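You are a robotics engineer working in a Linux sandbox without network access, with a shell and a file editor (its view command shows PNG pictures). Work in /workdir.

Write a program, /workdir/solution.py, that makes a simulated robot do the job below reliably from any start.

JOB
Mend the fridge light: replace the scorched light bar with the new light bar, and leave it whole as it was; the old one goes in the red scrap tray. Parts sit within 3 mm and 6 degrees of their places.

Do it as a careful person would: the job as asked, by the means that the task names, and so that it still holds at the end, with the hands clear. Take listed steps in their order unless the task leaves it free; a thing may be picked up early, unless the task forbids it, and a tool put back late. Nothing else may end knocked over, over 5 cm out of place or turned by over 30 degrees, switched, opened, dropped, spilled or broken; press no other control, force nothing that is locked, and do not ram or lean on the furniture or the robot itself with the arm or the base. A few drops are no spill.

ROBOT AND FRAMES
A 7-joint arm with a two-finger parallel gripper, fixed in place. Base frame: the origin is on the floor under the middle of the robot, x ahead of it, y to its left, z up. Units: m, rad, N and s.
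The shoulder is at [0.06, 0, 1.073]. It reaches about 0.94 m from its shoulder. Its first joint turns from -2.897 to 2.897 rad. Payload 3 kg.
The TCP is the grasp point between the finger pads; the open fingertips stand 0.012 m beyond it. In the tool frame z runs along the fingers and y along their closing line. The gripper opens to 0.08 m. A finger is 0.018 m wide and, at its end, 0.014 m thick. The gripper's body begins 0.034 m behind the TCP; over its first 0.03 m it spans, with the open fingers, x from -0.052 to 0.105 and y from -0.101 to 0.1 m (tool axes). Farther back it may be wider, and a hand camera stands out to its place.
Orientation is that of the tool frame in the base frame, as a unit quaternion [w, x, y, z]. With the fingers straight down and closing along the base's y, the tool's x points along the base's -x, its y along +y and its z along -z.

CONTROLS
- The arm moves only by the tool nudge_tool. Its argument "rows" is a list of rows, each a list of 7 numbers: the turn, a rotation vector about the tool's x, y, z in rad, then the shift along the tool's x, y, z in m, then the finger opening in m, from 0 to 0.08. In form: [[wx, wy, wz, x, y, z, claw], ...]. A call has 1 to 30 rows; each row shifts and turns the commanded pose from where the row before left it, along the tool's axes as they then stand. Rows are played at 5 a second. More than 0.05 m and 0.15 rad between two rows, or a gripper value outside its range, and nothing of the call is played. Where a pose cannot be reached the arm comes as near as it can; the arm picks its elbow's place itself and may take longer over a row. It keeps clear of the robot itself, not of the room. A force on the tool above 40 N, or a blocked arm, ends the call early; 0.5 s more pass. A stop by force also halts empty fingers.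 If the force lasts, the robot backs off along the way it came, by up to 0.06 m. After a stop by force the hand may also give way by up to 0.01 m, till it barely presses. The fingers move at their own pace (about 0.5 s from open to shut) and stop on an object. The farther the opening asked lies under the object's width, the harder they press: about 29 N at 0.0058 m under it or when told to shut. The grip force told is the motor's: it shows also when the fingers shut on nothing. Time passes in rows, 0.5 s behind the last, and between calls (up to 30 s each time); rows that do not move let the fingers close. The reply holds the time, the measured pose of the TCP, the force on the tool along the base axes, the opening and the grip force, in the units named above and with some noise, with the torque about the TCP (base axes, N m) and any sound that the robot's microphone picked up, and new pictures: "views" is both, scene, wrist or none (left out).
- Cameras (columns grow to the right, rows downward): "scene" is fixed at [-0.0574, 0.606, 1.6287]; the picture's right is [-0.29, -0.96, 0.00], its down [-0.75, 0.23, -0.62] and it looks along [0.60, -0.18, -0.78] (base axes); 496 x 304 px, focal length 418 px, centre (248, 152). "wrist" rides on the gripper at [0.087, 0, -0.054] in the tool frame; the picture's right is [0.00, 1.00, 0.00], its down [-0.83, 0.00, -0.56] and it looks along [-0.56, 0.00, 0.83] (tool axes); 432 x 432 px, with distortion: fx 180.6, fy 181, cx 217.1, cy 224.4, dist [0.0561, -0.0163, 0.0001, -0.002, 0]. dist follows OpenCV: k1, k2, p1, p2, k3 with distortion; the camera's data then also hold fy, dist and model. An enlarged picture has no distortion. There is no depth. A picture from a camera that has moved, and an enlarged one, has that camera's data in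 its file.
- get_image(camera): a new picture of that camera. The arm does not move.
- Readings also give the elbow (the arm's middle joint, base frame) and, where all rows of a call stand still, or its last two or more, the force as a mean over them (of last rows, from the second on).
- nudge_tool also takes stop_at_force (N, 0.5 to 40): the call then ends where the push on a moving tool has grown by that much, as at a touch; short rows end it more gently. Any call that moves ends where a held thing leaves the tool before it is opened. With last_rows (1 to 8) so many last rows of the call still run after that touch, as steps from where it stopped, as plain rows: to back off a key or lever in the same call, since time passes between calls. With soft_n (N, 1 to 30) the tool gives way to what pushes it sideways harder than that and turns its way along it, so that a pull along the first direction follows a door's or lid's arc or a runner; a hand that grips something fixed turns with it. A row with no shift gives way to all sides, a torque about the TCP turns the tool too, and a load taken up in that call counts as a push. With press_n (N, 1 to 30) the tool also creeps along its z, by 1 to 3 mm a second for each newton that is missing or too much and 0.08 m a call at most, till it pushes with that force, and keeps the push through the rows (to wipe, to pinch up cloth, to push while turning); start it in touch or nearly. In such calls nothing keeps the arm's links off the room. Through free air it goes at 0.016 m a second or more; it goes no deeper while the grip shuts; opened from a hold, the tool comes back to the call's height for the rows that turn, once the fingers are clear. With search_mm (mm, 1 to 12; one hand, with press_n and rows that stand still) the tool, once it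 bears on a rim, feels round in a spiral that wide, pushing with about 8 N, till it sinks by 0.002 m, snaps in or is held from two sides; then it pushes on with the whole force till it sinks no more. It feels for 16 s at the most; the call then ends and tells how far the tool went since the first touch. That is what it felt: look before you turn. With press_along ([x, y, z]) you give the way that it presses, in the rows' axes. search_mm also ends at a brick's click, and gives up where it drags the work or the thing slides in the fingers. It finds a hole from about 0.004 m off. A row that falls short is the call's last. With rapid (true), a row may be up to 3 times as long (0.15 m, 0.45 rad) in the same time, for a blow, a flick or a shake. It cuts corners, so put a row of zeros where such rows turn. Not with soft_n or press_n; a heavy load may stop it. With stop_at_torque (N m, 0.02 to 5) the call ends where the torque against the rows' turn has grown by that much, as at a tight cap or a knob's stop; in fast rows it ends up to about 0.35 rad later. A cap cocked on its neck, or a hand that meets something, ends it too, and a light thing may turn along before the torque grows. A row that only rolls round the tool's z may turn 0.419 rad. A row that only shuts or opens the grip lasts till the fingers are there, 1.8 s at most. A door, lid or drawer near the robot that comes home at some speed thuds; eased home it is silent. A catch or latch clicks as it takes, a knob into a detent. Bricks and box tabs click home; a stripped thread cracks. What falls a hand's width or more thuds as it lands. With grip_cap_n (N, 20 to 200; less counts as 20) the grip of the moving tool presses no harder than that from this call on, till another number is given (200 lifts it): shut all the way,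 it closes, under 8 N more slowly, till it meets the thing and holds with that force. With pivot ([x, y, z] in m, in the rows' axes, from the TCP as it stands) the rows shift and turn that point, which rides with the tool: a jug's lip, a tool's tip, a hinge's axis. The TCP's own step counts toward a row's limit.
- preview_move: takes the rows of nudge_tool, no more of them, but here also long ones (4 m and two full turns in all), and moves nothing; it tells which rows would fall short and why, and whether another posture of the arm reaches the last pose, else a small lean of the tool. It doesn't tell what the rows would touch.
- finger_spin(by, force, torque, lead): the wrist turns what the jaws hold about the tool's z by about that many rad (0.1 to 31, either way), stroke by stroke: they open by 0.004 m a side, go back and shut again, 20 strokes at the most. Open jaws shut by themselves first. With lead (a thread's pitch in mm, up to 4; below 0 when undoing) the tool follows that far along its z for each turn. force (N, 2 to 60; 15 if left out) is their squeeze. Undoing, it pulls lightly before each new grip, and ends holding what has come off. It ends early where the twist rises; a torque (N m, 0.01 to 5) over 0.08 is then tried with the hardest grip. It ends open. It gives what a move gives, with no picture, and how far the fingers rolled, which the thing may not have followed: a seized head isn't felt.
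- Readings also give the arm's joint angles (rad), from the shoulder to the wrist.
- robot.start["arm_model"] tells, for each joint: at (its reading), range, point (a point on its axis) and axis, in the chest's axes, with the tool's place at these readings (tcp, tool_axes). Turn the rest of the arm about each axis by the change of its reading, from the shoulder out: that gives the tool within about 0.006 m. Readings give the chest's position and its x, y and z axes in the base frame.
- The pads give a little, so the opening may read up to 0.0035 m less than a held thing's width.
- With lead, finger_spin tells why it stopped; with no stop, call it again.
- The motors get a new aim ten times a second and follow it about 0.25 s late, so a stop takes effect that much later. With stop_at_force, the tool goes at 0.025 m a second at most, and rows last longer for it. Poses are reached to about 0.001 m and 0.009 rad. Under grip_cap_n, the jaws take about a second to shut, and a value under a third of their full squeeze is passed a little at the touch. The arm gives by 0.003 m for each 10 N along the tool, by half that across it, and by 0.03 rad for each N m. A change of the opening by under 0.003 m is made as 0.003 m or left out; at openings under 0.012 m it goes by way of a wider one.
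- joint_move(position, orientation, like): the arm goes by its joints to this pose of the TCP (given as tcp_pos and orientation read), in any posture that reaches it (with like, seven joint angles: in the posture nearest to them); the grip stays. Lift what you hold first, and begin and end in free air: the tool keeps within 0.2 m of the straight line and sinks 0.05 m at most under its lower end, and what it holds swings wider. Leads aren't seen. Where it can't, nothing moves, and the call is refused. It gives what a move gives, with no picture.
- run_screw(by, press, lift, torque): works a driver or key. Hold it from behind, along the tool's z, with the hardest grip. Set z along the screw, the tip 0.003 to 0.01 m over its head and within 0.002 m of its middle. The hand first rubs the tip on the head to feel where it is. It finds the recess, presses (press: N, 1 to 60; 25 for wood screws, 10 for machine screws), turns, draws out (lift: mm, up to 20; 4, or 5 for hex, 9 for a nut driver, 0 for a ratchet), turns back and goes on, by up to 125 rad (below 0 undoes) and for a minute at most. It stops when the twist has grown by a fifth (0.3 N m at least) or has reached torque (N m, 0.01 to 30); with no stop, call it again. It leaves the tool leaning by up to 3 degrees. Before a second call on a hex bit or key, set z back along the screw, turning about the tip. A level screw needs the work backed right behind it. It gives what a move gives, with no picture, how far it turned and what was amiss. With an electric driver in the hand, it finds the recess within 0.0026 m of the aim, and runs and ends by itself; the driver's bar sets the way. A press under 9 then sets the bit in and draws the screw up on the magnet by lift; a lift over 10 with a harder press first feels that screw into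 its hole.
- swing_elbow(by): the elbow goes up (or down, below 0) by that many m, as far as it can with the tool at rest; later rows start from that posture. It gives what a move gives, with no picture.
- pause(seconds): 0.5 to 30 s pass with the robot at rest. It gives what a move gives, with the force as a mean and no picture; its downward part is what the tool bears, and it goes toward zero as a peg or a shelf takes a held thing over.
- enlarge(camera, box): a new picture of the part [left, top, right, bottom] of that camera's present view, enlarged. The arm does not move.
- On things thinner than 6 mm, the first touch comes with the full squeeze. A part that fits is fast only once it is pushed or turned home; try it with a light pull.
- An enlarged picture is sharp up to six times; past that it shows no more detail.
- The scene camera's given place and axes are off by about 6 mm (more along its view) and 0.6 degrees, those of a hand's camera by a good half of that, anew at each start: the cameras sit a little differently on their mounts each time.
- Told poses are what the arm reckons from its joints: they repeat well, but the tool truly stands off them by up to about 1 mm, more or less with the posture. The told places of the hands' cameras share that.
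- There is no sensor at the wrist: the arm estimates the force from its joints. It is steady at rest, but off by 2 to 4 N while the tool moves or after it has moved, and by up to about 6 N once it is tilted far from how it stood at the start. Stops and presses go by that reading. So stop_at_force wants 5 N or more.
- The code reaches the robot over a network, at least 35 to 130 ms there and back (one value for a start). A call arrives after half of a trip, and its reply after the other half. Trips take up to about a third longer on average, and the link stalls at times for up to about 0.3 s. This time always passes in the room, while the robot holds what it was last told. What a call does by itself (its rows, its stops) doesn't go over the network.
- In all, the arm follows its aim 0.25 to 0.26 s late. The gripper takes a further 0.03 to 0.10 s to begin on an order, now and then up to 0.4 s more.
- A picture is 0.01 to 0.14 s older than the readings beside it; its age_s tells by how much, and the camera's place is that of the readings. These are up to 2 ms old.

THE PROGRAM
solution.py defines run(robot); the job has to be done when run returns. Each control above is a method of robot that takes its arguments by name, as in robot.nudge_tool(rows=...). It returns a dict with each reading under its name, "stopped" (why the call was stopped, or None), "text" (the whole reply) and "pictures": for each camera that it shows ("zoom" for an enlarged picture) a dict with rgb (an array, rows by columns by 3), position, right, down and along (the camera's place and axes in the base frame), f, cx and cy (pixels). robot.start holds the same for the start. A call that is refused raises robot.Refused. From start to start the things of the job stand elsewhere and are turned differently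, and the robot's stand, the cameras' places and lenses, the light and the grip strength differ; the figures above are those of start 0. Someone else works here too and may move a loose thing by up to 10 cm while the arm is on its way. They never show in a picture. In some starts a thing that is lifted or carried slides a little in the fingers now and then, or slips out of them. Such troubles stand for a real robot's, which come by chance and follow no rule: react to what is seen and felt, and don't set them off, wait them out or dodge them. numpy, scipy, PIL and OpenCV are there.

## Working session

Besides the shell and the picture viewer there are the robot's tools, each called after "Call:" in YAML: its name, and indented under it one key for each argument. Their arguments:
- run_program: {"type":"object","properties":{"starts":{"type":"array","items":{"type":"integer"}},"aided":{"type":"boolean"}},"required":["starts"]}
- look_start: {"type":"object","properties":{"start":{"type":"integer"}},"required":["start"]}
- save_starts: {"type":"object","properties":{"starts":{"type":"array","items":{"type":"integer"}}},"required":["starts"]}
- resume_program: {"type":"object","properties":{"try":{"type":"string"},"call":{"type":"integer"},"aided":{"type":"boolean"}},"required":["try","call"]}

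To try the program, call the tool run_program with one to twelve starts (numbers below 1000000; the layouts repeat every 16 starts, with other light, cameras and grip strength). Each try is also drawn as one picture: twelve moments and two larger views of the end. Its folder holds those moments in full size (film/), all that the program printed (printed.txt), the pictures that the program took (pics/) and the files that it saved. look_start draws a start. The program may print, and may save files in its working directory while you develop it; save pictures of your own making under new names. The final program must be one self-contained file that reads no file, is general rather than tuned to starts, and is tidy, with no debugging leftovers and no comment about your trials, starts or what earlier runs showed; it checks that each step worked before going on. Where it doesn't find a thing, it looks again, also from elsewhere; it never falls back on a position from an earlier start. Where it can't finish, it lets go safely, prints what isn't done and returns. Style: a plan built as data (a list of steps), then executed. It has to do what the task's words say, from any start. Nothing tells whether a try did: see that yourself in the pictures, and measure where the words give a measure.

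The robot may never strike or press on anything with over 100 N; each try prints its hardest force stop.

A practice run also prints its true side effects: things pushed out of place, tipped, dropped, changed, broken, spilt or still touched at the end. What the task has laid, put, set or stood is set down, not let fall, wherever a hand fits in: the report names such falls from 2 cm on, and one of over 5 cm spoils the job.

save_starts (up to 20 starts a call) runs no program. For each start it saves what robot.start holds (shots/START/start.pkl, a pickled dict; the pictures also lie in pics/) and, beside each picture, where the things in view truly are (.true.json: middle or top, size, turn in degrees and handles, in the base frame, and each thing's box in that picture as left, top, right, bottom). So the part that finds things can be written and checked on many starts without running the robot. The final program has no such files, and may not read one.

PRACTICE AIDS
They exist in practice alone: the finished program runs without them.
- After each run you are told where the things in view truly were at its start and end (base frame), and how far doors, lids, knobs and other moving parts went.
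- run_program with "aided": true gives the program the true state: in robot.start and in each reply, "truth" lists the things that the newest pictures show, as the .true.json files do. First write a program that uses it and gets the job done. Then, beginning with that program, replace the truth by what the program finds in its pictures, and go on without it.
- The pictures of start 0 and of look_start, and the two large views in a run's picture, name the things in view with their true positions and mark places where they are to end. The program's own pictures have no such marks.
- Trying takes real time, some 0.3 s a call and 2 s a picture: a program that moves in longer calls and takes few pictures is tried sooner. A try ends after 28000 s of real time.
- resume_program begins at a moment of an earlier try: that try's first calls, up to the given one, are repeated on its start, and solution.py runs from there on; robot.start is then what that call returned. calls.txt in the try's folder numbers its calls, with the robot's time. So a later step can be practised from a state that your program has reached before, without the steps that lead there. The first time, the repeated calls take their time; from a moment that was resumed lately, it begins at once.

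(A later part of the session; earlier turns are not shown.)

```bash
cd /workdir; cat dev/src/e_job.py
```

```text
# ---------------------------------------------------------------- the job

@dataclass(eq=False)
class Thing:
    """One thing on the bench, and what is known of it."""
    name: str
    kind: Kind
    seat: np.ndarray = None  # where it belongs, in the jig's frame
    pose: np.ndarray = None  # where it was last seen or left
    lost: bool = False       # known not to be there any more
    upset: bool = False      # it may have toppled, or be leaning on something
    sighting: View = None    # the view in which it was last found
    misfits: int = 0         # how often it would not go into its seat

    def solids(self):
        return [moved(self.pose, solid) for solid in self.kind.bulk]


# How far a fit may stray from its guess: along and about a thing's x, y and z.
LEVEL = (0.02, 0.02, 0.01, 0.002, 0.002, 0.2)
LYING = (0.02, 0.02, 0.0005, 0.002, 0.002, 0.2)
FIXED = (0.001, 0.001, 0.00001, 0.00001, 0.00001, 0.005)
SEATED = (0.002, 0.001, 0.00002, 0.0002, 0.0002, 0.01)
GRIPPED = (0.003, 0.00002, 0.003, 0.0002, 0.05, 0.0002)
ASKEW = (0.005, 0.001, 0.005, 0.05, 0.1, 0.05)
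LEANING = (0.005, 0.005, 0.003, 0.1, 0.1, 0.1)


class Job:
    """Keeps track of where everything is, and carries out the plan's steps."""

    USUAL_BENCH_HEIGHT = 0.74  # a first guess only: the jig is then measured and touched
    HOVER = 0.052              # how far over a grasp or a resting place the hand stops to look
    OVER_PINS = 0.078          # the height over the bench at which a part is clear of the jig
    NUDGES = [(0, 0), (0, 0), (0.001, 0), (0, 0), (-0.001, 0), (0, 0.001), (0, -0.001)]

    def __init__(self, robot):
        self.robot = robot
        self.arm = Arm(robot)
        self.eye = Eye(robot, self.arm)
        self.jig, self.tray = Thing("jig", COVERED_JIG), Thing("scrap tray", TRAY)
        self.leaflet = Thing("leaflet", LEAFLET)
        self.parts = {name: Thing(name, kind, pose(at)) for name, (kind, at) in SEATS.items()}
        self.bench = self.USUAL_BENCH_HEIGHT
        self.map = None     # where the bench is bare
        self.held = None    # the part in the hand
        self.grip = None    # its pose in the tool's frame
        self.sure = False   # whether that pose has been borne out by a picture
        self.off_centre = 0.0  # how far to one side the camera shows a part between the fingers
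        self.met = {}       # where the hand first met each of the light's parts
        self.blocked = []   # resting places that turned out not to be free

    # ---- room to move

    def others(self, *but):
        """The things that are known to stand about, apart from these and the one held."""
        things = [self.jig, self.tray, self.leaflet, *self.parts.values()]
        return [t for t in things if not (t.pose is None or t.lost or t in (self.held, *but))]

    def gap(self, points, things):
        """The least distance from the points to these things; below zero inside one."""
        gaps = [1.0]
        for thing in things:
            local = moved(inv(thing.pose), points)
            gaps += [(local @ planes[:, :3].T + planes[:, 3]).max(1).min()
                     for planes in thing.kind.bounds]
        return min(gaps)

    def clearance(self, poses, opening, loaded=False):
        """The least room that the hand, with what it holds if loaded, has at these poses."""
        load = [moved(self.grip, self.held.kind.skin)] if loaded and self.held else []
        bulky, points = np.vstack([HAND_BODY, *load]), np.vstack([hand_points(opening), *load])
        return min(min(moved(T, bulky)[:, 2].min() for T in poses) - self.bench,
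                   self.gap(np.vstack([moved(T, points) for T in poses]), self.others()))

    def usable(self, T, opening, margin, spare=0.0):
        """Whether the hand can come straight down to this pose."""
        way = [raised(T, height) for height in (0, self.HOVER / 2, self.HOVER)]
        return (all(self.arm.reaches(at, spare) for at in way)
                and self.clearance(way, opening) > margin)

    def travel(self, goal, opening=None):
        """Go up, across and down to a pose, by the lowest way that is clear."""
        arm = self.arm
        arm.claw = arm.claw if opening is None else opening
        width = max(arm.width, arm.claw)
        margin = min(0.014, self.clearance([arm.aim, goal], width, loaded=True) - 0.001)
        ample = min(0.01, *(arm.posture(T)[0] for T in (arm.aim, goal))) - 0.002
        for spare, path in itertools.product((ample, -0.004), arm.routes(goal)):
            way = arm.waypoints(path, step=0.015)
            if (all(arm.reaches(T, spare, -0.1) for T in way)
                    and self.clearance(way, width, loaded=True) > margin):
                return arm.glide(*path, goal, step=0.02 if self.held else 0.04)
        raise Setback("there is no clear way for the hand")

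    # ---- finding things

    def stations(self, target):
        """Poses from which to look over the bench round a point, the best first."""
        distance, bearing = self.arm.polar(target)
        for inward, swing, height in ((0.1, 0, 0.36), (0, 0.25, 0.3), (0, -0.25, 0.3),
                                      (0.2, 0, 0.33), (0.1, 0.7, 0.38), (0.1, -0.7, 0.38)):
            radius, angle = np.clip(distance - inward, 0.42, 0.7), bearing + swing
            x, y = self.arm.shoulder[:2] + radius * np.array([np.cos(angle), np.sin(angle)])
            upright = pose((x, y, self.bench + height), (0, 0, angle + np.pi))
            yield upright @ pose(turn=(0, 0.22, 0)) @ DOWN

    def screens(self, thing):
        """The solids that may hide parts of a thing."""
        solids = [solid for other in self.others(thing) for solid in other.solids()]
        if self.held and self.held is not thing:
            solids.append(moved(self.arm.at @ self.grip, self.held.kind.box))
        return solids

    def measure(self, thing, views, guesses, slack, reach, enough=0.5):
        """Update a thing's pose if it shows near a guess and, if in doubt, which way up it is."""
        in_doubt = thing.upset and thing.kind in thing.kind.postures and slack is not SEATED
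        upright, best = thing.kind.postures[0], enough
        for kind in thing.kind.postures if in_doubt else [thing.kind]:
            starts = [guess @ pose(turn=(0, 0, 2 * np.pi * k / kind.headings))
                      for guess in guesses for k in range(kind.headings)]
            found, support = fit_pose(views, kind, starts, slack, reach, self.screens(thing))
            body = moved(raised(found, 0.006), kind.skin)
            in_jig = slack is LYING and self.gap(body, [self.jig]) < -0.005
            if support > best and not in_jig:
                if in_doubt and upright in TELLERS:
                    kind, found = TELLERS[upright](views[-1], kind, found)
                thing.kind, thing.pose, thing.lost, best = kind, found, False, support + 0.02
            if best > (0.99 if upright is CLIP else 0.62):
                break
        return best > enough

    def search(self, thing, view, target):
        """Take a close look at each place where a view's colours suggest that a thing may be."""
        kind, others = thing.kind, self.others(thing)
        level = kind.sketch[0][1][0, 2]
        chart = Chart(view, (*target[:2], self.bench + level), 0.55)
        for score, x, y, heading in chart.matches(
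                kind.sketch, [0] if kind is CLIP else np.arange(0, np.pi, 0.1), 8):
            guess = pose((x, y, self.bench), (0, 0, heading))
            if kind is CLIP:  # it lies on the first thing that the line of sight meets
                sight = np.linspace(shift_of(view.camera) - (0, 0, level), shift_of(guess), 150)
                solid = [t for t in self.others(self.leaflet) if t.kind not in CLIP.postures]
                guess = pose(next((p for p in sight if self.gap([p], solid) < 0), sight[-1]))
            if (score > 0.04 and self.gap([moved(guess, (0, 0, level))], others) > 0
                    and all(norm(shift_of(t.pose - guess)) > 0.012 for t in others)):
                thing.sighting = self.eye.shoot(moved(guess, np.vstack(kind.bulk)))
                shifts = grid((0, 0.12, -0.12), (0, 0.2, -0.2), [0])[:1 if kind is CLIP else 9]
                guesses = [guess @ pose(shift * kind.size) for shift in shifts]
                slack = LEVEL if thing is self.jig else LYING
                if self.measure(thing, [thing.sighting], guesses, slack, 0.012):
                    return True
        return False

    def gauge(self, clip):
        """Tell how high a clip lies by where on its first line of sight it shows from here."""
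        towards = shift_of(clip.sighting.camera - clip.pose)
        guesses = [pose(towards * rise / towards[2]) @ clip.pose
                   for rise in sorted(span(-0.03, 0.04, 0.01), key=abs)]
        views = clip.sighting, self.eye.shoot(np.vstack([moved(T, CLIP.box) for T in guesses]))
        found, _ = fit_pose(views, clip.kind, guesses, LEVEL, 0.004, self.screens(clip))
        if abs(found[2, 3] - clip.pose[2, 3]) > 0.004:
            clip.pose = found

    def rummage(self, part, views):
        """Look for a long part that may have fallen onto something, round where it was lost."""
        middle = levelled(part.pose)
        middle[2, 3] = self.bench + 0.035
        views.append(self.eye.shoot(moved(middle, block(0.36, 0.16, -0.035, 0.05))))
        if len(views) < 2:
            return False
        guesses = [self.jig.pose @ part.seat, *scour(views[-2:], part.kind, middle)]
        return self.measure(part, views[-2:], guesses, LEANING, 0.004, enough=0.55)

    def spot_leaflet(self, view):
        """Find the leaflet, which faces the robot from behind the work, so as to keep off it."""
        middle = moved(view.tool, (-0.1, 0, 0.4))
        chart = Chart(view, (*middle[:2], self.bench), 0.6, cell=0.005)
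        turns = self.arm.polar(middle)[1] - np.pi / 2 + np.arange(-1.2, 1.2, 0.05)
        (score, x, y, heading), = chart.matches(LEAFLET.sketch, turns, 1)
        if score > (0.5 if self.leaflet.pose is None else 0.72):
            guess = pose((x, y, self.bench), (0, 0, heading))
            self.leaflet.pose = fit_pose([view], LEAFLET, [guess], LYING, 0.02)[0]

    def look_around(self, target):
        """Views of the bench round a point, from one station after another."""
        for station in self.stations(target):
            try:
                self.travel(station, None if self.held else WIDE_OPEN)
            except Setback:
                if self.held:
                    self.check_grip()
                continue
            view = self.eye.shoot()
            self.spot_leaflet(view)
            if self.map:
                self.map.add(view)
            yield view

    def hunt(self, things, target):
        """Look for things from one station after another till they are found."""
        views = []
        for view in self.look_around(target):
            things = [thing for thing in things if not (
                self.search(thing, view, target)
                or thing.upset and thing.kind is not CLIP and self.rummage(thing, views))]
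            if not things:
                return
        raise Stuck("could not find the " + " and the ".join(thing.name for thing in things))

    def workplace(self):
        """The middle of the bench's part within reach, as the scene camera shows it."""
        picture = self.robot.start["pictures"]["scene"]
        view = View(picture, white_balance(picture["rgb"]))
        chart = Chart(view, (*self.arm.shoulder[:2], self.bench), 0.8, cell=0.01)
        rows, columns = np.nonzero(chart.likeness("bench", unseen=0) > 0.5)
        points = chart.origin + chart.cell * np.c_[columns, rows, 0 * rows]
        points = points[norm((points - self.arm.shoulder)[:, :2], axis=1) < 0.8]
        return points.mean(0) if len(points) else shift_of(self.arm.at)

    def over_jig(self, turn=0.0, back=0.0):
        """The tool pose from which the light is looked at."""
        return self.jig.pose @ pose((0, 0, 0.125), (0, 0, turn)) @ pose((-back, 0, 0)) @ DOWN

    def place_jig(self, found):
        """Take this for the jig's pose, with the light as it is at the start."""
        self.jig.pose, self.bench = self.arm.easier(levelled(found) @ DOWN) @ DOWN, found[2, 3]
        for part in self.parts.values():
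            if part.kind is not NEW_BAR:
                part.pose = self.jig.pose @ part.seat

    def calibrate(self):
        """Fix the camera's mounting and the jig's pose by three views and a touch on the cover."""
        arm, outline = self.arm, moved(self.jig.pose, COVERED_JIG.shape.corners)
        views = [self.eye.shoot(outline)]
        for turns in ((-1.5, -1.1, -0.7), (1.5, 1.1, 0.7), (0,)):
            poses = [self.over_jig(turn, back * bool(turn)) for back in (0.04, 0) for turn in turns]
            poses = [T for T in poses if arm.reaches(T) and self.clearance([T], WIDE_OPEN) > 0.01]
            if poses:
                self.travel(poses[0], WIDE_OPEN)
                views.append(self.eye.shoot(outline))
        if not poses:
            raise Stuck("the light is out of reach")
        cover = self.parts["cover"]
        top = cover.seat[2, 3] + COVER.size[2] + FINGERTIP
        arm.claw = 0.02
        touched = (arm.feel_towards(self.jig.pose @ pose((0, 0, top + 0.008)) @ DOWN, step=0.005)
                   or arm.feel_towards(self.jig.pose @ pose((0, 0, top - 0.015)) @ DOWN))
        jig = raised(self.jig.pose, arm.at[2, 3] - top - self.bench)
        arm.claw = WIDE_OPEN
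        arm.follow(self.over_jig())
        if not touched:
            raise Setback("the cover is not where it shows")

        def sight(view):
            return view, view.screens([]), lambda x: (
                inv(view.camera @ pose(x[:3], x[3:6])) @ jig @ pose((*x[6:8], 0), (0, 0, x[8])))
        sights, slack = list(map(sight, views)), [0.003] * 3 + [0.005] * 3 + [0.01, 0.01, 0.03]
        x, support = max((fit_edges(sights, COVERED_JIG.shape, slack, reach)
                          for reach in (0.012, 0.02, 0.03)), key=lambda fit: fit[1])
        if support < 0.5:
            raise Setback("the jig does not show clearly")
        self.eye.correction = pose(x[:3], x[3:6])
        self.jig.kind = JIG
        self.place_jig(jig @ pose((*x[6:8], 0), (0, 0, x[8])))

    def find_light(self):
        """Find the jig with the light on it, and measure it closely."""
        self.hunt([self.jig], self.workplace())
        self.place_jig(self.jig.pose)
        self.calibrate()

    def map_bench(self):
        """Look over the bench from several sides, for room to lay the parts down."""
        self.map = BenchMap(moved(self.jig.pose, (0.1, -0.02, 0)))
        if len(list(itertools.islice(self.look_around(self.map.middle), 3))) < 2:
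            raise Setback("the bench could not be looked over")

    def survey(self):
        """Find the loose things."""
        self.hunt([self.tray, self.parts["new bar"]], self.map.middle)
< truncated lines 283-429 >
...."""
        kind, lean, needed = self.held.kind, self.resting(), self.keep_free()
        after = kind.righted or kind
        offsets = grid(np.arange(-0.45, 0.6, 0.0125), np.arange(-0.35, 0.35, 0.0125), [0])
        shelter = np.minimum(self.map.room(moved(self.jig.pose, offsets))[1], 0.22)
        own_side = shift_of(self.held.seat) * (2, 2, 0)
        slews = np.array([0, 0.7, -0.7] if kind.righted else [0])
        costs = (norm(offsets - own_side, axis=1) - 1.8 * shelter)[:, None] + 0.2 * abs(slews)
        for margin, border in ((0.009, 0.04), (0.009, 0.025), (0.004, 0.015)):
            for index, slew in zip(*np.unravel_index(costs.argsort(axis=None), costs.shape)):
                spot = self.jig.pose @ pose(offsets[index])
                if kind.righted:  # the hand can lean farthest across the arm
                    bearing = self.arm.polar(shift_of(spot))[1]
                    spot = pose(shift_of(spot), (0, 0, bearing + np.pi / 2 + slews[slew]))
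                skin, grasp = moved(spot, after.skin), raised(spot, after.grip_z) @ DOWN
                if (self.map.room(skin)[0].min() > border
                        and all(norm(shift_of(spot - bad)) > 0.06 for bad in self.blocked)
                        and self.usable(grasp, after.opening, margin, 0.02)
                        and self.gap(skin, self.others()) > min(border, 0.03)
                        and self.gap(needed, [Thing("", after, pose=spot)]) > 0.004):
                    for T in (spot @ lean, spot @ pose(turn=(0, 0, np.pi)) @ lean):
                        if self.can_lay(T):
                            return T
        raise Stuck(f"there is no room to lay the {self.held.name} down")

    def tray_spot(self):
        """The most level pose on the tray's floor at which the hand can let the held bar go."""
        kind = self.held.kind
        options = grid((0, 0.012, -0.012), (0, 0.009, -0.009), (0, 0.15, -0.15),
                       np.linspace(-0.32, 0.32, 9), np.linspace(-0.32, 0.32, 9))
        costs = abs(options) @ (1 / 0.03, 1 / 0.02, 1 / 0.3, 1 / 0.08, 1 / 0.04)
        for x, y, skew, roll, pitch in options[costs.argsort()]:
            lean = pose(turn=(0, 0, skew)) @ pose(turn=(roll, 0, 0)) @ pose(turn=(0, pitch, 0))
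            lowest = moved(lean, kind.box)[:, 2].min()
            spots = [self.tray.pose @ pose((x, y, TRAY_FLOOR[2] - lowest), (0, 0, turn)) @ lean
                     for turn in (0, np.pi)]
            for spot in sorted(spots, key=lambda T: -T[:3, 0] @ self.jig.pose[:3, 0]):
                if (self.usable(spot @ inv(self.grip), kind.opening - 0.004, 0.004, 0.006)
                        and self.gap(moved(spot, kind.skin), self.others()) > 0.003):
                    return spot
        raise Stuck("the scrap tray cannot be reached")

    # ---- handling parts

    def check_grip(self):
        """Notice by the fingers' opening when the part is not, or no longer, between them."""
        part = self.held
        if abs(self.arm.width + 0.001 - part.kind.size[1]) > 0.0035:
            last, seat = self.arm.at @ self.grip, self.jig.pose @ part.seat
            part.lost, part.upset = norm((last - seat)[:2, 3]) > 0.01, True
            part.pose, self.held = last if part.lost else seat, None
            self.arm.set_fingers(part.kind.opening)
            raise Setback(f"the {part.name} is not in the hand")

    def inspect_grip(self):
        """Measure how the held part sits between the fingers, in which it may have slid."""
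        self.check_grip()
        part, kind = self.held, self.held.kind
        view = self.eye.shoot(moved(self.arm.at @ self.grip, kind.box))
        expected, screens = view.tool @ self.grip, self.screens(part)
        slack = GRIPPED if self.off_centre else (GRIPPED[0], 0.0005, *GRIPPED[2:])
        near = [expected @ pose((x, 0, z)) for x, z in
                ((0, 0), (0.0012, 0), (-0.0012, 0), (0, 0.0012), (0, -0.0012))]
        found, support = fit_pose([view], kind, near, slack, 0.002, screens)
        if support < 0.75:
            far = [expected @ pose((x, 0, z), (0, pitch, 0)) for x, z, pitch in
                   grid((0, 0.005, -0.005, 0.01, -0.01), (0, -0.005), (0, 0.12, -0.12))]
            other, better = fit_pose([view], kind, far, ASKEW, 0.004, screens)
            if better > support + 0.12:
                found, support = other, better
        self.sure = support > 0.55
        if self.sure:
            self.grip = inv(view.tool) @ found
            self.off_centre = self.off_centre or self.grip[1, 3]

    def pick(self, part):
        """Grip a part and lift it clear, drawing it slowly out of its seat if it is in it."""
        arm, kind = self.arm, part.kind
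        grasp, opening = self.grasp_for(part)
        seated = self.seated(part)
        self.travel(raised(grasp, 0.03 if seated else self.HOVER), opening)
        if arm.feel_towards(grasp, step=0.005):
            blocked = arm.at[2, 3] - grasp[2, 3] > 0.003
            arm.follow(raised(arm.aim, self.HOVER if blocked else 0.001))
            if blocked:
                raise Setback(f"something is in the way of the {part.name}")
        arm.set_fingers(0.0, rows=5)
        grip = inv(arm.at) @ part.pose
        pitch, turn = np.arctan2(grip[0, 2], -grip[2, 2]), 0.0
        if kind.righted and not kind.round:
            turn = np.round(np.arctan2(-grip[1, 0], -grip[1, 1]) / (np.pi / 2)) * np.pi / 2
        self.grip = (pose((grip[0, 3], self.off_centre, grip[2, 3]), (0, -pitch, 0))
                     @ DOWN @ pose(turn=(0, 0, turn)))
        self.held, self.sure = part, kind.round or abs(grip[1, 1]) > 0.997
        top = raised(grasp, self.OVER_PINS - part.seat[2, 3] if seated else self.HOVER)
        try:
            self.check_grip()
            if seated:
                self.met.setdefault(part.name, shift_of(arm.at @ self.grip))
                arm.follow(raised(grasp, 0.016), step=0.003)
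        finally:
            arm.glide(top, step=0.015)
        self.check_grip()

    def fish(self, clip):
        """Slide a clip to the middle of the reflector's slot, and there take it by its top."""
        arm, rails = self.arm, clip.seat[2, 3] + FINGERTIP
        grasp = arm.easier(self.jig.pose @ pose((0, 0, rails), (0, 0, np.pi / 2)) @ DOWN)
        aside = self.jig.pose[:3, 0] * (inv(self.jig.pose) @ clip.pose)[0, 3]
        self.travel(raised(pose(aside) @ grasp, 0.025), 0.0)
        arm.feel_towards(pose(aside) @ grasp)
        arm.rub_towards(pose(-aside) @ arm.aim)
        arm.glide(raised(grasp, 0.025), step=0.01)
        arm.set_fingers(0.045)
        arm.feel_towards(raised(grasp, -0.002))
        arm.set_fingers(0.0, rows=5)
        self.held, self.sure, clip.kind = clip, False, CLIP
        self.grip = pose((0, self.off_centre, FINGERTIP + 0.009)) @ DOWN
        arm.glide(raised(grasp, 0.035), step=0.005)
        self.check_grip()

    def let_go(self, opening, then):
        """Open the fingers, draw them straight up and go on to a pose."""
        self.held.pose, self.held = self.arm.at @ self.grip, None
        self.arm.set_fingers(opening)
        self.arm.glide(raised(self.arm.aim, 0.04), step=0.02)
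        self.arm.glide(then)

    def lay(self, spot, opening):
        """Lower the held part to a resting place until it is felt to bear, and let go."""
        arm, part = self.arm, self.held
        self.travel(raised(spot @ inv(self.grip), self.HOVER))
        if not part.kind.righted:
            self.inspect_grip()
        goal = spot @ inv(self.grip)
        if not arm.feel_towards(raised(goal, 0.005), step=0.005):
            arm.feel_towards(raised(goal, -0.008))
        self.check_grip()
        if arm.at[2, 3] - goal[2, 3] > 0.005:
            self.blocked.append(spot)
            arm.follow(raised(goal, self.HOVER))
            raise Setback(f"something lies where the {part.name} was to go")
        self.let_go(opening, raised(goal, self.HOVER))
        part.pose, part.kind = self.settled(part.kind, part.pose), part.kind.righted or part.kind
        part.pose = raised(part.pose, TRAY_FLOOR[2] * self.lies(part, "tray"))

    def drag(self, part):
        """Draw a part that the fingers cannot get round to where they can, under their tips."""
        arm, kind, others = self.arm, part.kind, self.others(part)
        skin = moved(part.pose, kind.skin)
        least = min(self.gap(skin, others), 0.003) - 0.001
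        tops = [pose(moved(part.pose, (0, 0, kind.size[2])) + (0, 0, FINGERTIP + 0.005),
                     (0, 0, heading_of(part.pose) + k * np.pi / 2)) @ DOWN for k in range(4)]
        hands = [moved(levelled(part.pose) @ pose((x * kind.size[0], 0, kind.grip_z)) @ DOWN,
                       hand_points(kind.opening)) for x in (-0.35, 0, 0.35)]
        ways = []
        for shift in grid(span(-0.09, 0.09, 0.015), span(-0.09, 0.09, 0.015), [0]):
            top = next((T for T in tops if shift.any() and self.usable(T, 0, 0.002)
                        and self.usable(pose(shift) @ T, 0, 0.002)), None)
            if (top is not None and self.map.room(skin + shift)[1].min() > 0.03
                    and all(self.gap(skin + t * shift, others) > least for t in span(0, 1, 0.2))):
                room = max(self.gap(hand + shift, others) for hand in hands)
                ways.append((min(room, 0.012) - 0.08 * norm(shift), top, shift))
        if not ways:
            raise Stuck(f"the {part.name} cannot be reached")
        _, top, shift = max(ways, key=lambda way: way[0])
        self.travel(raised(top, self.HOVER), 0.0)
        touched = arm.feel_towards(top, step=0.005) or arm.feel_towards(raised(top, -0.015))
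        if touched and arm.at[2, 3] < top[2, 3] + 0.003:
            arm.rub_towards(pose(shift) @ arm.aim)
            part.pose = pose(shift) @ part.pose
        part.lost = True
        arm.glide(raised(arm.aim, self.HOVER), step=0.02)

    def seat_for_hand(self, part):
        """A part's seat, brought into line with where the hand met the two clips on their pins."""
        first, second = moved(inv(self.jig.pose), [self.met["first clip"], self.met["second clip"]])
        aside, skew = (first + second)[1] / 2, (first - second)[1] / (PINS[0] - PINS[1])
        return self.jig.pose @ pose((0, aside, 0), (0, 0, skew)) @ part.seat

    def fit(self):
        """Lower the held part into its seat, push it home if it is a push fit, and let go."""
        arm, part = self.arm, self.held
        seat = self.seat_for_hand(part)
        above = raised(seat, self.OVER_PINS - part.seat[2, 3])
        self.travel(above @ inv(self.grip))
        self.inspect_grip()
        if not self.plainly_held():
            raise Setback(f"the {part.name} sits badly in the hand")
        goal = seat @ pose((*self.NUDGES[part.misfits % len(self.NUDGES)], 0)) @ inv(self.grip)
        entry = 0.003 if part.kind in (COVER, DIFFUSER) else PIN_TOP - part.seat[2, 3]

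        def height():
            self.check_grip()
            return arm.at[2, 3] - goal[2, 3]

        arm.snapped = False
        if not (arm.feel_towards(raised(goal, entry + 0.004), step=0.005)
                or arm.feel_towards(raised(goal, 0.004), step=0.004)):
            arm.feel_towards(raised(goal, -0.006))
        bears = 0.0045 if part.kind.snaps else 0.0015
        if bears < height() < entry + 0.003:
            arm.feel_for_hole()
        if part.kind.snaps and height() < bears:
            arm.press()
        if not (arm.snapped if part.kind.snaps else height() < bears):
            part.misfits += 1
            if part.misfits % 3 == 0:  # have it laid down, looked over and taken afresh
                self.sure, part.upset = False, True
            arm.glide(raised(arm.aim, 0.02), above @ inv(self.grip), step=0.01)
            raise Setback(f"the {part.name} does not go into its seat")
        self.let_go(part.kind.opening, self.over_jig())
        part.pose = self.jig.pose @ part.seat

    def plainly_held(self):
        """Whether the grip is good enough to fit the part with."""
        kind = self.held.kind
        x, _, z = shift_of(inv(self.grip))
        return (self.sure and not kind.righted and abs(x) < 0.003 + 0.13 * kind.size[0]
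                and -0.0015 < z - kind.grip_z < 0.005
                and (abs(turn_of(self.grip @ DOWN)) < (0.02, 0.11, 0.02)).all())

    def move(self, name, goal):
        """Bring a part to the bench, the tray or its seat, and see that it lies there."""
        part = self.parts[name]
        if self.held:
            self.check_grip()
        else:
            try:
                self.find(part)
                if goal == "bench" and self.lies(part, goal):
                    return
                (self.fish if self.sunk(part) else self.pick)(part)
            except Crowded:
                if goal == "tray" and self.lies(part, goal):
                    return
                self.drag(part)
                raise
        if goal == "seat" and self.plainly_held():
            self.fit()
        elif goal == "tray":
            self.find(self.tray)
            self.lay(self.tray_spot(), part.kind.opening - 0.004)
        else:
            self.lay(self.free_spot(), part.kind.opening)
        if part.kind.righted or not (self.glance(part) and self.lies(part, goal)):
            raise Setback(f"the {name} does not lie right")

    def carry_out(self, action, *arguments):
        """Do a step of the plan, taking it up again from where things stand after a setback."""
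        for _ in range(ATTEMPTS - 1):
            with suppress(Setback):
                return getattr(self, action)(*arguments)
        return getattr(self, action)(*arguments)

    def withdraw(self):
        """Leave the hand empty and well above the bench."""
        arm = self.arm
        for _ in range(3):
            with suppress(Setback, Stuck):
                if self.held:
                    self.check_grip()
                    self.lay(self.free_spot(), self.held.kind.opening)
        with suppress(Setback):
            if self.held:
                start = arm.aim
                arm.feel_towards(raised(start, self.bench - start[2, 3]), step=0.005)
                self.let_go(self.held.kind.opening, start)
        with suppress(Setback):
            if self.jig.pose is not None:
                self.travel(next(self.stations(shift_of(self.jig.pose))), WIDE_OPEN)


def run(robot):
    """Carry out the plan step by step, and end with the hand empty and clear."""
    job = Job(robot)
    for number, (_, *step) in enumerate(PLAN):
        try:
            job.carry_out(*step)
        except Exception as trouble:  # whatever it is, the hand still has to be left safe
            print(f"Stopped: {trouble}.")
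            print("Not done: " + "; ".join(step[0] for step in PLAN[number:]) + ".")
            break
    else:
        print("The light is mended and the scorched bar is in the scrap tray.")
    with suppress(robot.Refused):
        job.withdraw()
```

```bash
cd /workdir; sed -n 280,432p dev/src/e_job.py
```

```text
    def survey(self):
        """Find the loose things."""
        self.hunt([self.tray, self.parts["new bar"]], self.map.middle)

    def seated(self, thing):
        """Whether a thing is in its seat, or on the way there down its pins."""
        if thing.seat is None:
            return False
        off = inv(self.jig.pose @ thing.seat) @ thing.pose
        return (norm(off[:2, 3]) < 0.003 and abs(off[2, 3]) < 0.003 and not thing.kind.righted
                and norm(turn_of(off)[:2 if thing.kind.round else 3]) < 0.04)

    def sunk(self, thing):
        """Whether a thing is a clip that has fallen into the slot of the seated reflector."""
        over_slot = (abs((inv(self.jig.pose) @ thing.pose)[:2, 3]) < (0.04, 0.009)).all()
        return thing.kind in CLIP.postures and over_slot and self.seated(self.parts["reflector"])

    def flat(self, thing):
        """Whether a thing lies flat on the bench or in the tray."""
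        return thing.pose[2, 3] < self.bench + 0.007 and thing.pose[2, 2] > np.cos(0.04)

    def glance(self, thing):
        """Look for a thing where it should be, from where the hand is."""
        if self.seated(thing):
            view = self.eye.shoot(np.vstack([moved(self.jig.pose, JIG.bulk[0]), *thing.solids()]))
            self.measure(self.jig, [view], [self.jig.pose], FIXED, 0.001)
            slack, reach = SEATED, 0.002
        else:
            view = self.eye.shoot(moved(thing.pose, thing.kind.box))
            slack, reach = LYING if self.flat(thing) else LEANING, 0.006
        guesses = [thing.pose @ pose((0, aside, 0)) for aside in (0, 0.0008, -0.0008)]
        on_end = thing.kind not in thing.kind.postures  # it shows poorly, so the fingers will tell
        thing.lost = not (self.measure(thing, [view], guesses, slack, reach) or on_end)
        return not thing.lost

    def find(self, thing):
        """Bring the hand over a thing and measure it there; hunt for it if it has gone."""
        for looks in range(3):
            hunted, last = thing.lost, shift_of(thing.pose)
            if hunted:
                thing.kind, thing.upset = thing.kind.postures[0], thing is not self.tray
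                self.hunt([thing], last)
                if looks and norm(shift_of(thing.pose) - last) < 0.003:
                    return  # it is still there, and only shows badly from close by
            if thing is self.tray:
                self.travel(raised(self.tray_spot() @ inv(self.grip), 0.07))
            elif self.seated(thing) or self.sunk(thing):
                self.travel(self.over_jig(), WIDE_OPEN)
            else:
                grasp, opening = self.grasp_for(thing)
                self.travel(raised(grasp, self.HOVER), opening)
            if hunted and thing.kind in CLIP.postures:
                self.gauge(thing)
            if self.glance(thing):
                return
        raise Setback(f"the {thing.name} does not show clearly")

    def lies(self, part, goal):
        """Whether a part, as last measured, is where this goal wants it."""
        if goal == "seat":
            return self.seated(part)
        corners = moved(inv(self.tray.pose), moved(part.pose, part.kind.box))
        in_tray = (abs(corners) < (0.09, 0.055, 0.03)).all()
        return in_tray if goal == "tray" else self.flat(part) and not part.kind.righted

    # ---- choosing grasps and resting places

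    def grasp_for(self, part):
        """The plainest reachable and free tool pose to take a part with, and the opening.

        A toppled part is taken at a slant, so that the hand can then turn it far the other way.
        """
        kind = part.kind
        if self.seated(part):
            at = pose(shift_of(part.pose), (0, 0, heading_of(self.jig.pose)))
            return raised(at, kind.grip_z) @ DOWN, kind.opening
        turns = np.arange(12) * np.pi / 6 if kind.round else [0, np.pi]
        if kind.righted and not kind.righted.righted:  # it has to be turned the one way
            turns = [0, np.pi / 2] if kind is LYING_CLIP else [0]
        askew = heading_of(part.pose) - heading_of(self.jig.pose)
        sides = sorted(itertools.product(turns, (0, np.pi) if kind.righted else [0]),
                       key=lambda side: -np.cos(askew + sum(side)))
        most = max(0.004, (kind.size[0] / 2 - 0.016) * (not kind.righted))
        options = grid(span(-most, most, max(most / 4, 0.004)), np.linspace(-0.8, 0.8, 17),
                       (0, 0.12, -0.12), (0, 0.17, -0.17, 0.33, -0.33) if most > 0.01 else [0],
                       (0, -0.008, 0.012), (0, 0.003, 0.0055), range(len(sides)))
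        best = (0, SLANT * bool(kind.righted), 0, 0, 0, 0, 0)
        units = (min(0.03, most / 2), 0.12, 0.06, 0.12, 0.02, 0.002, 50)
        costs = (abs(options - best) / units).sum(1)
        if kind is LYING_CLIP:  # taken by its ends it can only be shifted
            costs += 20 * np.array(sides)[options[:, -1].astype(int), 0]
        for margin in (0.005, 0.002, 0):
            for along, pitch, roll, skew, wider, higher, side in options[costs.argsort()]:
                opening, (turn, flip) = min(kind.opening + wider, WIDE_OPEN), sides[int(side)]
                grasp = (part.pose @ pose(turn=(0, 0, turn))
                         @ pose((kind.grip_x + along, 0, kind.grip_z + higher), (0, 0, skew))
                         @ pose(turn=(roll, 0, 0)) @ tool_over(pitch, flip))
                lowest = moved(grasp, np.vstack(fingers(opening)))[:, 2].min() - self.bench
                grasp = raised(grasp, max(0, 0.0015 - lowest))
                if self.usable(grasp, opening, margin, spare=0.004):
                    return grasp, opening
        raise Crowded(f"the {part.name} cannot be reached")

    def resting(self):
        """The held part's pose over a level spot, turned as far towards upright as the hand can."""
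        kind, hand, wanted = self.held.kind, inv(self.grip), np.eye(4)
        if kind.righted:  # on the first of two turns either end may go up: the one that is held
            way = np.sign(moved(hand, (0, 0, -0.05))[0]) if kind.righted.righted else 1
            wanted = pose(turn=(0, -way * np.pi / 2, 0))
        fingers_way = (wanted @ hand)[:3, 2]
        axis, slant = np.cross(fingers_way, (0, 0, -1)), np.arccos(np.clip(-fingers_way[2], -1, 1))
        underside = np.vstack([kind.shape.corners if kind in CLIP.postures else kind.box,
                               moved(hand, np.vstack(fingers(kind.opening)))])
        for angle in span(0, slant, 0.03):
            lean = pose(turn=angle * axis / max(norm(axis), 1e-9)) @ wanted
            middle, lowest = moved(lean, kind.box).mean(0), moved(lean, underside)[:, 2].min()
            lean = pose((*-middle[:2], -lowest)) @ lean
            if moved(lean @ hand, HAND_BODY)[:, 2].min() > 0.005:
                break
        return lean

    def settled(self, kind, T):
        """The pose in which a part ends up on the bench if it is let go at this one."""
        x, y, _ = (T @ kind.lie @ inv((kind.righted or kind).lie))[:3, 0]
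        return pose((*moved(T, kind.box).mean(0)[:2], self.bench), (0, 0, np.arctan2(y, x)))

    def keep_free(self):
        """Points that the hand will need later on: over the tray and round the new bar."""
        points = [moved(self.tray.pose @ pose((0, 0, 0.02)) @ tool_over(0, flip), hand_points(0.04))
                  for flip in (0, np.pi)]
        bar = self.parts["new bar"]
        if bar in self.others() and not self.seated(bar):
            with suppress(Crowded):
                grasp, opening = self.grasp_for(bar)
                points.append(moved(grasp, hand_points(opening)))
        return np.vstack(points)

    def can_lay(self, T):
        """Whether the held part can be let go at this pose and, if need be, turned further."""
        kind = self.held.kind
        after = kind.righted or kind
        if not self.usable(T @ inv(self.grip), kind.opening, 0.003, 0.01):
            return False
        hold = self.settled(kind, T) @ pose((after.grip_x, 0, after.grip_z + 0.003))
        return not after.righted or any(
            self.usable(hold @ tool_over(SLANT, flip), after.opening, 0.002, 0.02)
            for flip in (0, np.pi))

    def free_spot(self):
        """Bare bench for the held part: near the jig, far from the edge and out of the way."""
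        kind, lean, needed = self.held.kind, self.resting(), self.keep_free()
        after = kind.righted or kind
        offsets = grid(np.arange(-0.45, 0.6, 0.0125), np.arange(-0.35, 0.35, 0.0125), [0])
```

```bash
cd /workdir; cat dev/src/a_head.py dev/src/b_models.py
```

```text
"""Mend the fridge light: strip it, scrap the scorched bar and rebuild it round the new one."""
import itertools
from contextlib import suppress
from dataclasses import dataclass, replace

import cv2
import numpy as np
from numpy.linalg import inv, norm
from scipy.spatial import ConvexHull
from scipy.spatial.transform import Rotation

# What is to be done, how, and with what. The light is rebuilt in the leaflet's order.
PLAN = [
    ("find the light and measure its place", "find_light"),
    ("see where the bench is bare", "map_bench"),
    ("find the tray and the new bar", "survey"),
    ("take the cover off", "move", "cover", "bench"),
    ("take the diffuser out", "move", "diffuser", "bench"),
    ("pull the first clip", "move", "first clip", "bench"),
    ("pull the second clip", "move", "second clip", "bench"),
    ("lift the reflector off", "move", "reflector", "bench"),
    ("lay the scorched bar in the scrap tray", "move", "scorched bar", "tray"),
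    ("set the new bar on the pins", "move", "new bar", "seat"),
    ("put the reflector back", "move", "reflector", "seat"),
    ("push the second clip home", "move", "second clip", "seat"),
    ("push the first clip home", "move", "first clip", "seat"),
    ("put the diffuser back", "move", "diffuser", "seat"),
    ("snap the cover on", "move", "cover", "seat"),
]
ATTEMPTS = 16  # at each step


class Setback(Exception):
    """Something did not go as meant; the step can look again and retry."""


class Crowded(Setback):
    """The fingers have no room to take a part."""


class Stuck(Exception):
    """The job cannot be finished."""


# ---------------------------------------------------------------- poses and solids

def pose(shift=(0, 0, 0), turn=(0, 0, 0)):
    """The 4x4 pose with this position and rotation vector."""
    T = np.eye(4)
    T[:3, :3] = cv2.Rodrigues(np.array(turn, float))[0]
    T[:3, 3] = shift
    return T


def shift_of(T):
    return T[:3, 3]


def turn_of(T):
    return Rotation.from_matrix(T[:3, :3]).as_rotvec()


def heading_of(T):
    return np.arctan2(T[1, 0], T[0, 0])


def raised(T, height):
    return pose((0, 0, height)) @ T


def levelled(T):
    return pose(shift_of(T), (0, 0, heading_of(T)))


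def moved(T, points):
    return np.asarray(points) @ T[:3, :3].T + T[:3, 3]


def grid(*axes):
    return np.array(list(itertools.product(*axes)), float)


def span(low, high, step):
    return np.linspace(low, high, int(np.ceil((high - low) / step)) + 1)


def ring(radius, z, x=0.0, corners=24):
    angle = np.arange(corners) * 2 * np.pi / corners
    return np.c_[x + radius * np.cos(angle), radius * np.sin(angle), np.full(corners, z)]


def rect(length, width, z, x=0.0, y=0.0):
    return np.array([(x + i * length / 2, y + j * width / 2, z)
                     for i, j in ((1, 1), (-1, 1), (-1, -1), (1, -1))])


def block(length, width, bottom, top, x=0.0, bevel=0.0):
    """The corners of a box, with all its edges bevelled if asked."""
    if not bevel:
        return np.vstack([rect(length, width, z, x) for z in (bottom, top)])
    short, slim = length - 2 * bevel, width - 2 * bevel
    return np.vstack([block(short, slim, bottom, top, x),
                      block(length, slim, bottom + bevel, top - bevel, x),
                      block(short, width, bottom + bevel, top - bevel, x)])


def faces(points):
    """The planes (outward normal, offset) that bound the points' convex hull."""
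    return np.unique(ConvexHull(points).equations.round(9), axis=0)


DOWN = pose(turn=(np.pi, 0, 0))  # from an upright thing's axes to those of the tool over it
SLANT = np.pi / 4                # how the tool leans before a quarter turn, and after it


def tool_over(pitch, flip):
    """The axes of the tool over a thing, leaning towards the thing's x and turned about itself."""
    return pose(turn=(0, pitch, 0)) @ pose(turn=(0, 0, flip)) @ DOWN


# ---------------------------------------------------------------- the things and the hand

# How a colour changes across an edge, outside to inside: weights of R, G, B and |R - B|.
PALE, WARM, RED = (0, 0, 0, -1), (1, 0, -1, 0), (1, -1, 0, 0)
GREEN, BLUE, CREAM = (-0.5, 1, -0.5, 0), (-1, 0, 1, 0), (1, 0, -0.72, 0)
DARK, ANY = (-0.33, -0.33, -0.33, 0), (0, 0, 0, 0)

# Surface colours, whatever their brightness: blueness, greenness and how far they may be off.
HUES = {"bench": (0.29, 0, 0.14), "white": (0, 0, 0.14), "haze": (0.08, 0, 0.11),
        "red": (-0.48, -0.29, 0.3), "green": (0.2, 0.33, 0.2), "cream": (-0.12, 0.04, 0.11)}


class Shape:
    """Convex solids, seen by their outlines, and flat marks on them, each with its edge tint."""

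    def __init__(self, solids, marks=()):
        pieces = [*solids, *marks]
        self.corners = np.vstack([points for points, _ in pieces])
        ends = np.cumsum([len(points) for points, _ in pieces])
        spans = [(np.arange(end - len(points), end), tint)
                 for (points, tint), end in zip(pieces, ends)]
        self.solids, self.marks = spans[:len(solids)], spans[len(solids):]


@dataclass(eq=False)
class Kind:
    """A sort of thing. Its frame lies in the middle of its underside, with x along it."""
    size: tuple            # length, width, height
    shape: Shape
    sketch: list           # its look from above: (hue, outline), painted in this order
    bulk: list = None      # the solids to keep clear of, if not just its box
    grip_z: float = 0.0    # height of the TCP over its underside in a plain grasp
    opening: float = 0.0   # finger opening to take it with
    snaps: bool = False    # a push fit
    round: bool = False    # alike from all sides
    postures: list = None  # the ways in which it may come to lie after a fall
    # Only for a toppled thing:
    lie: np.ndarray = None  # the pose of the upright thing's frame in this one
    righted: "Kind" = None  # what a quarter turn about its y makes of it, its x going up
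    grip_x: float = 0.0     # where along it to take it for that turn
    headings: int = 1       # how many headings to try in looking for it

    def __post_init__(self):
        length, width, height = self.size
        self.postures = self.postures or [self]
        self.lie = np.eye(4) if self.lie is None else self.lie
        self.box = block(length, width, 0, height)
        self.bulk = self.bulk or [self.box]
        self.bounds = [faces(solid) for solid in self.bulk]
        self.skin = grid(span(-length / 2, length / 2, 0.012),
                         span(-width / 2, width / 2, 0.012), (0, height))


def toppled(kind, turn, righted=None, **changes):
    """A kind as it lies after a turn, to be taken near the edge over which it will be righted."""
    box = moved(pose(turn=turn), kind.box)
    lie = pose((*-box.mean(0)[:2], -box[:, 2].min()), turn)
    length, width, height = size = tuple(np.ptp(box, axis=0))
    low = height < 0.05  # else it may show against the room instead of the bench
    shape = Shape([(moved(lie, kind.shape.corners[index]), tint if tint and low else ANY)
                   for index, tint in kind.shape.solids])
    grip = {"grip_x": max(length / 2 - 0.015, 0.017 - length / 2) if righted else 0.0,
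            "grip_z": max(height - 0.015, 0.017), "opening": kind.opening + width - kind.size[1]}
    return replace(kind, size=size, shape=shape, bulk=None, lie=lie, righted=righted,
                   **{**grip, **changes})


def on_bench(hue, length, width, z):
    """The sketch of a plain thing, seen at about the height z, with bench all round it."""
    off = 0.009 + 0.6 * z
    return [(hue, rect(length, width, z)),
            *[("bench", rect(length, 0.012, z, y=side * (width / 2 + off))) for side in (1, -1)],
            *[("bench", rect(0.012, width, z, x=side * (length / 2 + off))) for side in (1, -1)]]


def top_outline(length, width, height, tint):
    """The shape of a see-through box, of which only the top shows well."""
    return Shape([(block(length, width, height - 0.0015, height - 0.0005), tint)])


def light_bar(leds):
    """A light bar with bright LEDs at these places along it."""
    solids = [(block(0.132, 0.024, 0, 0.012), PALE),
              *[(block(0.008, 0.007, 0.0123, 0.0137, x), WARM) for x in leds]]
    marks = [(rect(0.094, 0.014, 0.0124), BLUE),
             *[(ring(0.0037, 0.012, x, 12), DARK) for x in PINS]]
    return Kind((0.132, 0.024, 0.012), Shape(solids, marks),
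                on_bench("white", 0.132, 0.024, 0.008), grip_z=0.0168, opening=0.038)


PINS, PIN_TOP = (0.056, -0.056), 0.064
NEW_BAR = light_bar(leds=(-0.036, -0.012, 0.012, 0.036))
SCORCHED_BAR = light_bar(leds=(-0.036, 0.036))
REFLECTOR_FENCE = [*[block(0.003, 0.033, 0.01, 0.013, x) for x in (-0.04, 0.04)],
                   *[block(0.083, 0.003, 0.01, 0.013) + (0, y, 0) for y in (-0.015, 0.015)]]
REFLECTOR_RIMS = [rect(0.136, 0.0338, 0.01), rect(0.096, 0.016, 0.01),
                  *[ring(0.0037, 0.01, x, 12) for x in PINS]]
REFLECTOR = Kind(
    (0.136, 0.034, 0.013),
    Shape([(solid, None) for solid in (block(0.136, 0.034, 0, 0.01), *REFLECTOR_FENCE)],
          [(rim, ANY) for rim in (*REFLECTOR_RIMS, rect(0.083, 0.033, 0.013))]),
    on_bench("white", 0.136, 0.034, 0.01), grip_z=0.0145, opening=0.054)
CLIP_BODY = np.vstack([ring(0.008, 0), ring(0.008, 0.0125), ring(0.0066, 0.0146)])
CLIP = Kind(
    (0.016, 0.016, 0.0146), Shape([(CLIP_BODY, GREEN)]),
    [("green", ring(0.008, 0.008)), *[("not green", rect(0.012, 0.012, 0.008, x, y))
                                      for x, y in grid((-0.017, 0.017), (-0.017, 0.017))]],
    grip_z=0.015, opening=0.036, snaps=True, round=True)
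DIFFUSER = Kind(
    (0.076, 0.026, 0.013), Shape([(block(0.0764, 0.0262, 0, 0.0133, bevel=0.002), CREAM)]),
    on_bench("cream", 0.076, 0.026, 0.008), grip_z=0.017, opening=0.046)
COVER = Kind(
    (0.1545, 0.0503, 0.042), top_outline(0.1545, 0.0503, 0.042, PALE),
    on_bench("haze", 0.16, 0.056, 0.03), grip_z=0.032, opening=0.074, snaps=True)
TRAY = Kind(
    (0.18, 0.11, 0.024), Shape([(block(0.18, 0.11, 0, 0.024), RED)]),
    on_bench("red", 0.18, 0.11, 0.018),
    bulk=[block(0.006, 0.11, 0, 0.024, x) for x in (-0.087, 0.087)]
    + [block(0.18, 0.006, 0, 0.024) + (0, y, 0) for y in (-0.052, 0.052)])
TRAY_FLOOR = (0.168, 0.098, 0.004)
JIG_SOLIDS = [(block(0.2, 0.1, 0, 0.0125, bevel=0.002), PALE),
              (block(0.244, 0.024, 0, 0.004), PALE), (block(0.164, 0.06, 0.012, 0.034), None),
              *[(block(0.018, 0.04, 0.0125, 0.028, x, 0.0015), RED) for x in (-0.089, 0.089)]]
JIG = Kind(
    (0.244, 0.1, 0.076), Shape(JIG_SOLIDS), on_bench("white", 0.2, 0.1, 0.02),
    bulk=[block(0.2, 0.1, 0, 0.0125), block(0.244, 0.024, 0, 0.007),
          block(0.196, 0.04, 0, 0.028), block(0.164, 0.06, 0, 0.036),
          *[block(0.005, 0.005, 0, PIN_TOP, x) for x in PINS]])
COVERED_JIG = replace(JIG, shape=Shape([*JIG_SOLIDS, (block(0.1545, 0.0503, 0.034, 0.0757), PALE)]))
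# The leaflet's frame lies in its front edge, from which it leans back over its foot.
LEAFLET_RUNGS = [rect(0.42, 0.002, z, y=0.001 + 0.553 * z) for z in (0, 0.08, 0.265)]
LEAFLET = Kind(
    (0.42, 0.2, 0.265),
    Shape([(np.vstack(LEAFLET_RUNGS[:2]), PALE), (np.vstack(LEAFLET_RUNGS[1:]), None),
           (block(0.42, 0.19, 0, 0.002) + (0, 0.105, 0), PALE)]),
    [("white", rect(0.4, 0.03, 0, y=0.022)),
     *[("bench", rect(0.1, 0.02, 0, x, -0.016)) for x in (-0.15, -0.05, 0.05, 0.15)],
     *[("bench", rect(0.03, 0.03, 0, x)) for x in (-0.235, 0.235)]],
    bulk=[np.vstack([*LEAFLET_RUNGS, rect(0.42, 0.002, 0, y=0.2)])])

# Toppled parts are righted a quarter turn at a time; a long one is stood on its end on the way.
ON_ITS_END, ON_ITS_BACK, ON_ITS_SIDE = (0, np.pi / 2, 0), (0, np.pi, 0), (np.pi / 2, 0, 0)
LYING_CLIP = toppled(CLIP, ON_ITS_END, CLIP, grip_x=0, grip_z=0.014, round=False, headings=12)
UPTURNED_CLIP = toppled(CLIP, ON_ITS_BACK, LYING_CLIP, grip_x=0, grip_z=0.015)
CLIP.postures += [UPTURNED_CLIP, LYING_CLIP]
for long_part in (NEW_BAR, REFLECTOR, DIFFUSER, COVER, SCORCHED_BAR):
    standing = None if long_part is SCORCHED_BAR else toppled(long_part, ON_ITS_END, long_part)
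    long_part.postures += [toppled(long_part, ON_ITS_SIDE, standing, headings=2)]
    if long_part is not DIFFUSER:
        long_part.postures.insert(1, toppled(long_part, ON_ITS_BACK, standing))
UPTURNED_REFLECTOR = REFLECTOR.postures[1]  # its sides mirror the bench, so only rims show
UPTURNED_REFLECTOR.shape = Shape([(UPTURNED_REFLECTOR.box, None)],
                                 [(rim + (0, 0, 0.003), ANY) for rim in REFLECTOR_RIMS])
_, UPTURNED_COVER, LYING_COVER = COVER.postures
LYING_COVER.grip_x, LYING_COVER.grip_z = 0.07, 0.043  # its open side offers only a corner
UPTURNED_COVER.shape = Shape([(UPTURNED_COVER.box, PALE)])
for posture, tint in ((LYING_COVER, PALE), (LYING_COVER.righted, ANY)):
    posture.shape = top_outline(*posture.size, tint)

# The light's parts from the bottom up, and their seats in the jig's frame.
SEATS = {
    "scorched bar": (SCORCHED_BAR, (0, 0, 0.034)),
    "new bar": (NEW_BAR, (0, 0, 0.034)),
    "reflector": (REFLECTOR, (0, 0, 0.046)),
    "first clip": (CLIP, (PINS[0], 0, 0.056)),
    "second clip": (CLIP, (PINS[1], 0, 0.056)),
    "diffuser": (DIFFUSER, (0, 0, 0.056)),
    "cover": (COVER, (0, 0, 0.034)),
}

FINGERTIP = 0.0126  # how far the fingers stand beyond the TCP
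WIDE_OPEN = 0.08
HAND_BODY = np.vstack(
    [grid(span(-0.035, 0.035, 0.014), span(-0.101, 0.101, 0.014), [-0.034]),
     grid(span(-0.052, 0.105, 0.014), span(-0.05, 0.05, 0.014), [-0.034]),
     grid((-0.03, 0, 0.03), (-0.102, 0.102), span(-0.094, -0.046, 0.012)),
     grid((-0.053, 0.11), span(-0.05, 0.05, 0.017), span(-0.082, -0.046, 0.012))]
    + [ring(0.065, z, corners=10) for z in (-0.12, -0.17, -0.22, -0.27)])


def fingers(opening):
    """The solids of both fingers in the tool's frame: for each its tip and its shank."""
    tip = grid((-0.009, 0.009), (0, 0.014), (-0.006, FINGERTIP))
    shank = np.vstack([grid((-0.01, 0.01), (0.004, 0.015), [-0.006]),
                       grid((-0.011, 0.011), (0.006, 0.028), [-0.034])])
    return [(solid + (0, opening / 2, 0)) * (1, side, 1)
            for solid in (tip, shank) for side in (1, -1)]


def hand_points(opening):
    """Points all over the hand, in the tool's frame."""
    tips = grid(span(-0.009, 0.009, 0.005), opening / 2 + span(0, 0.014, 0.005), [FINGERTIP])
    return np.vstack([tips, tips * (1, -1, 1), *fingers(opening), HAND_BODY])
```

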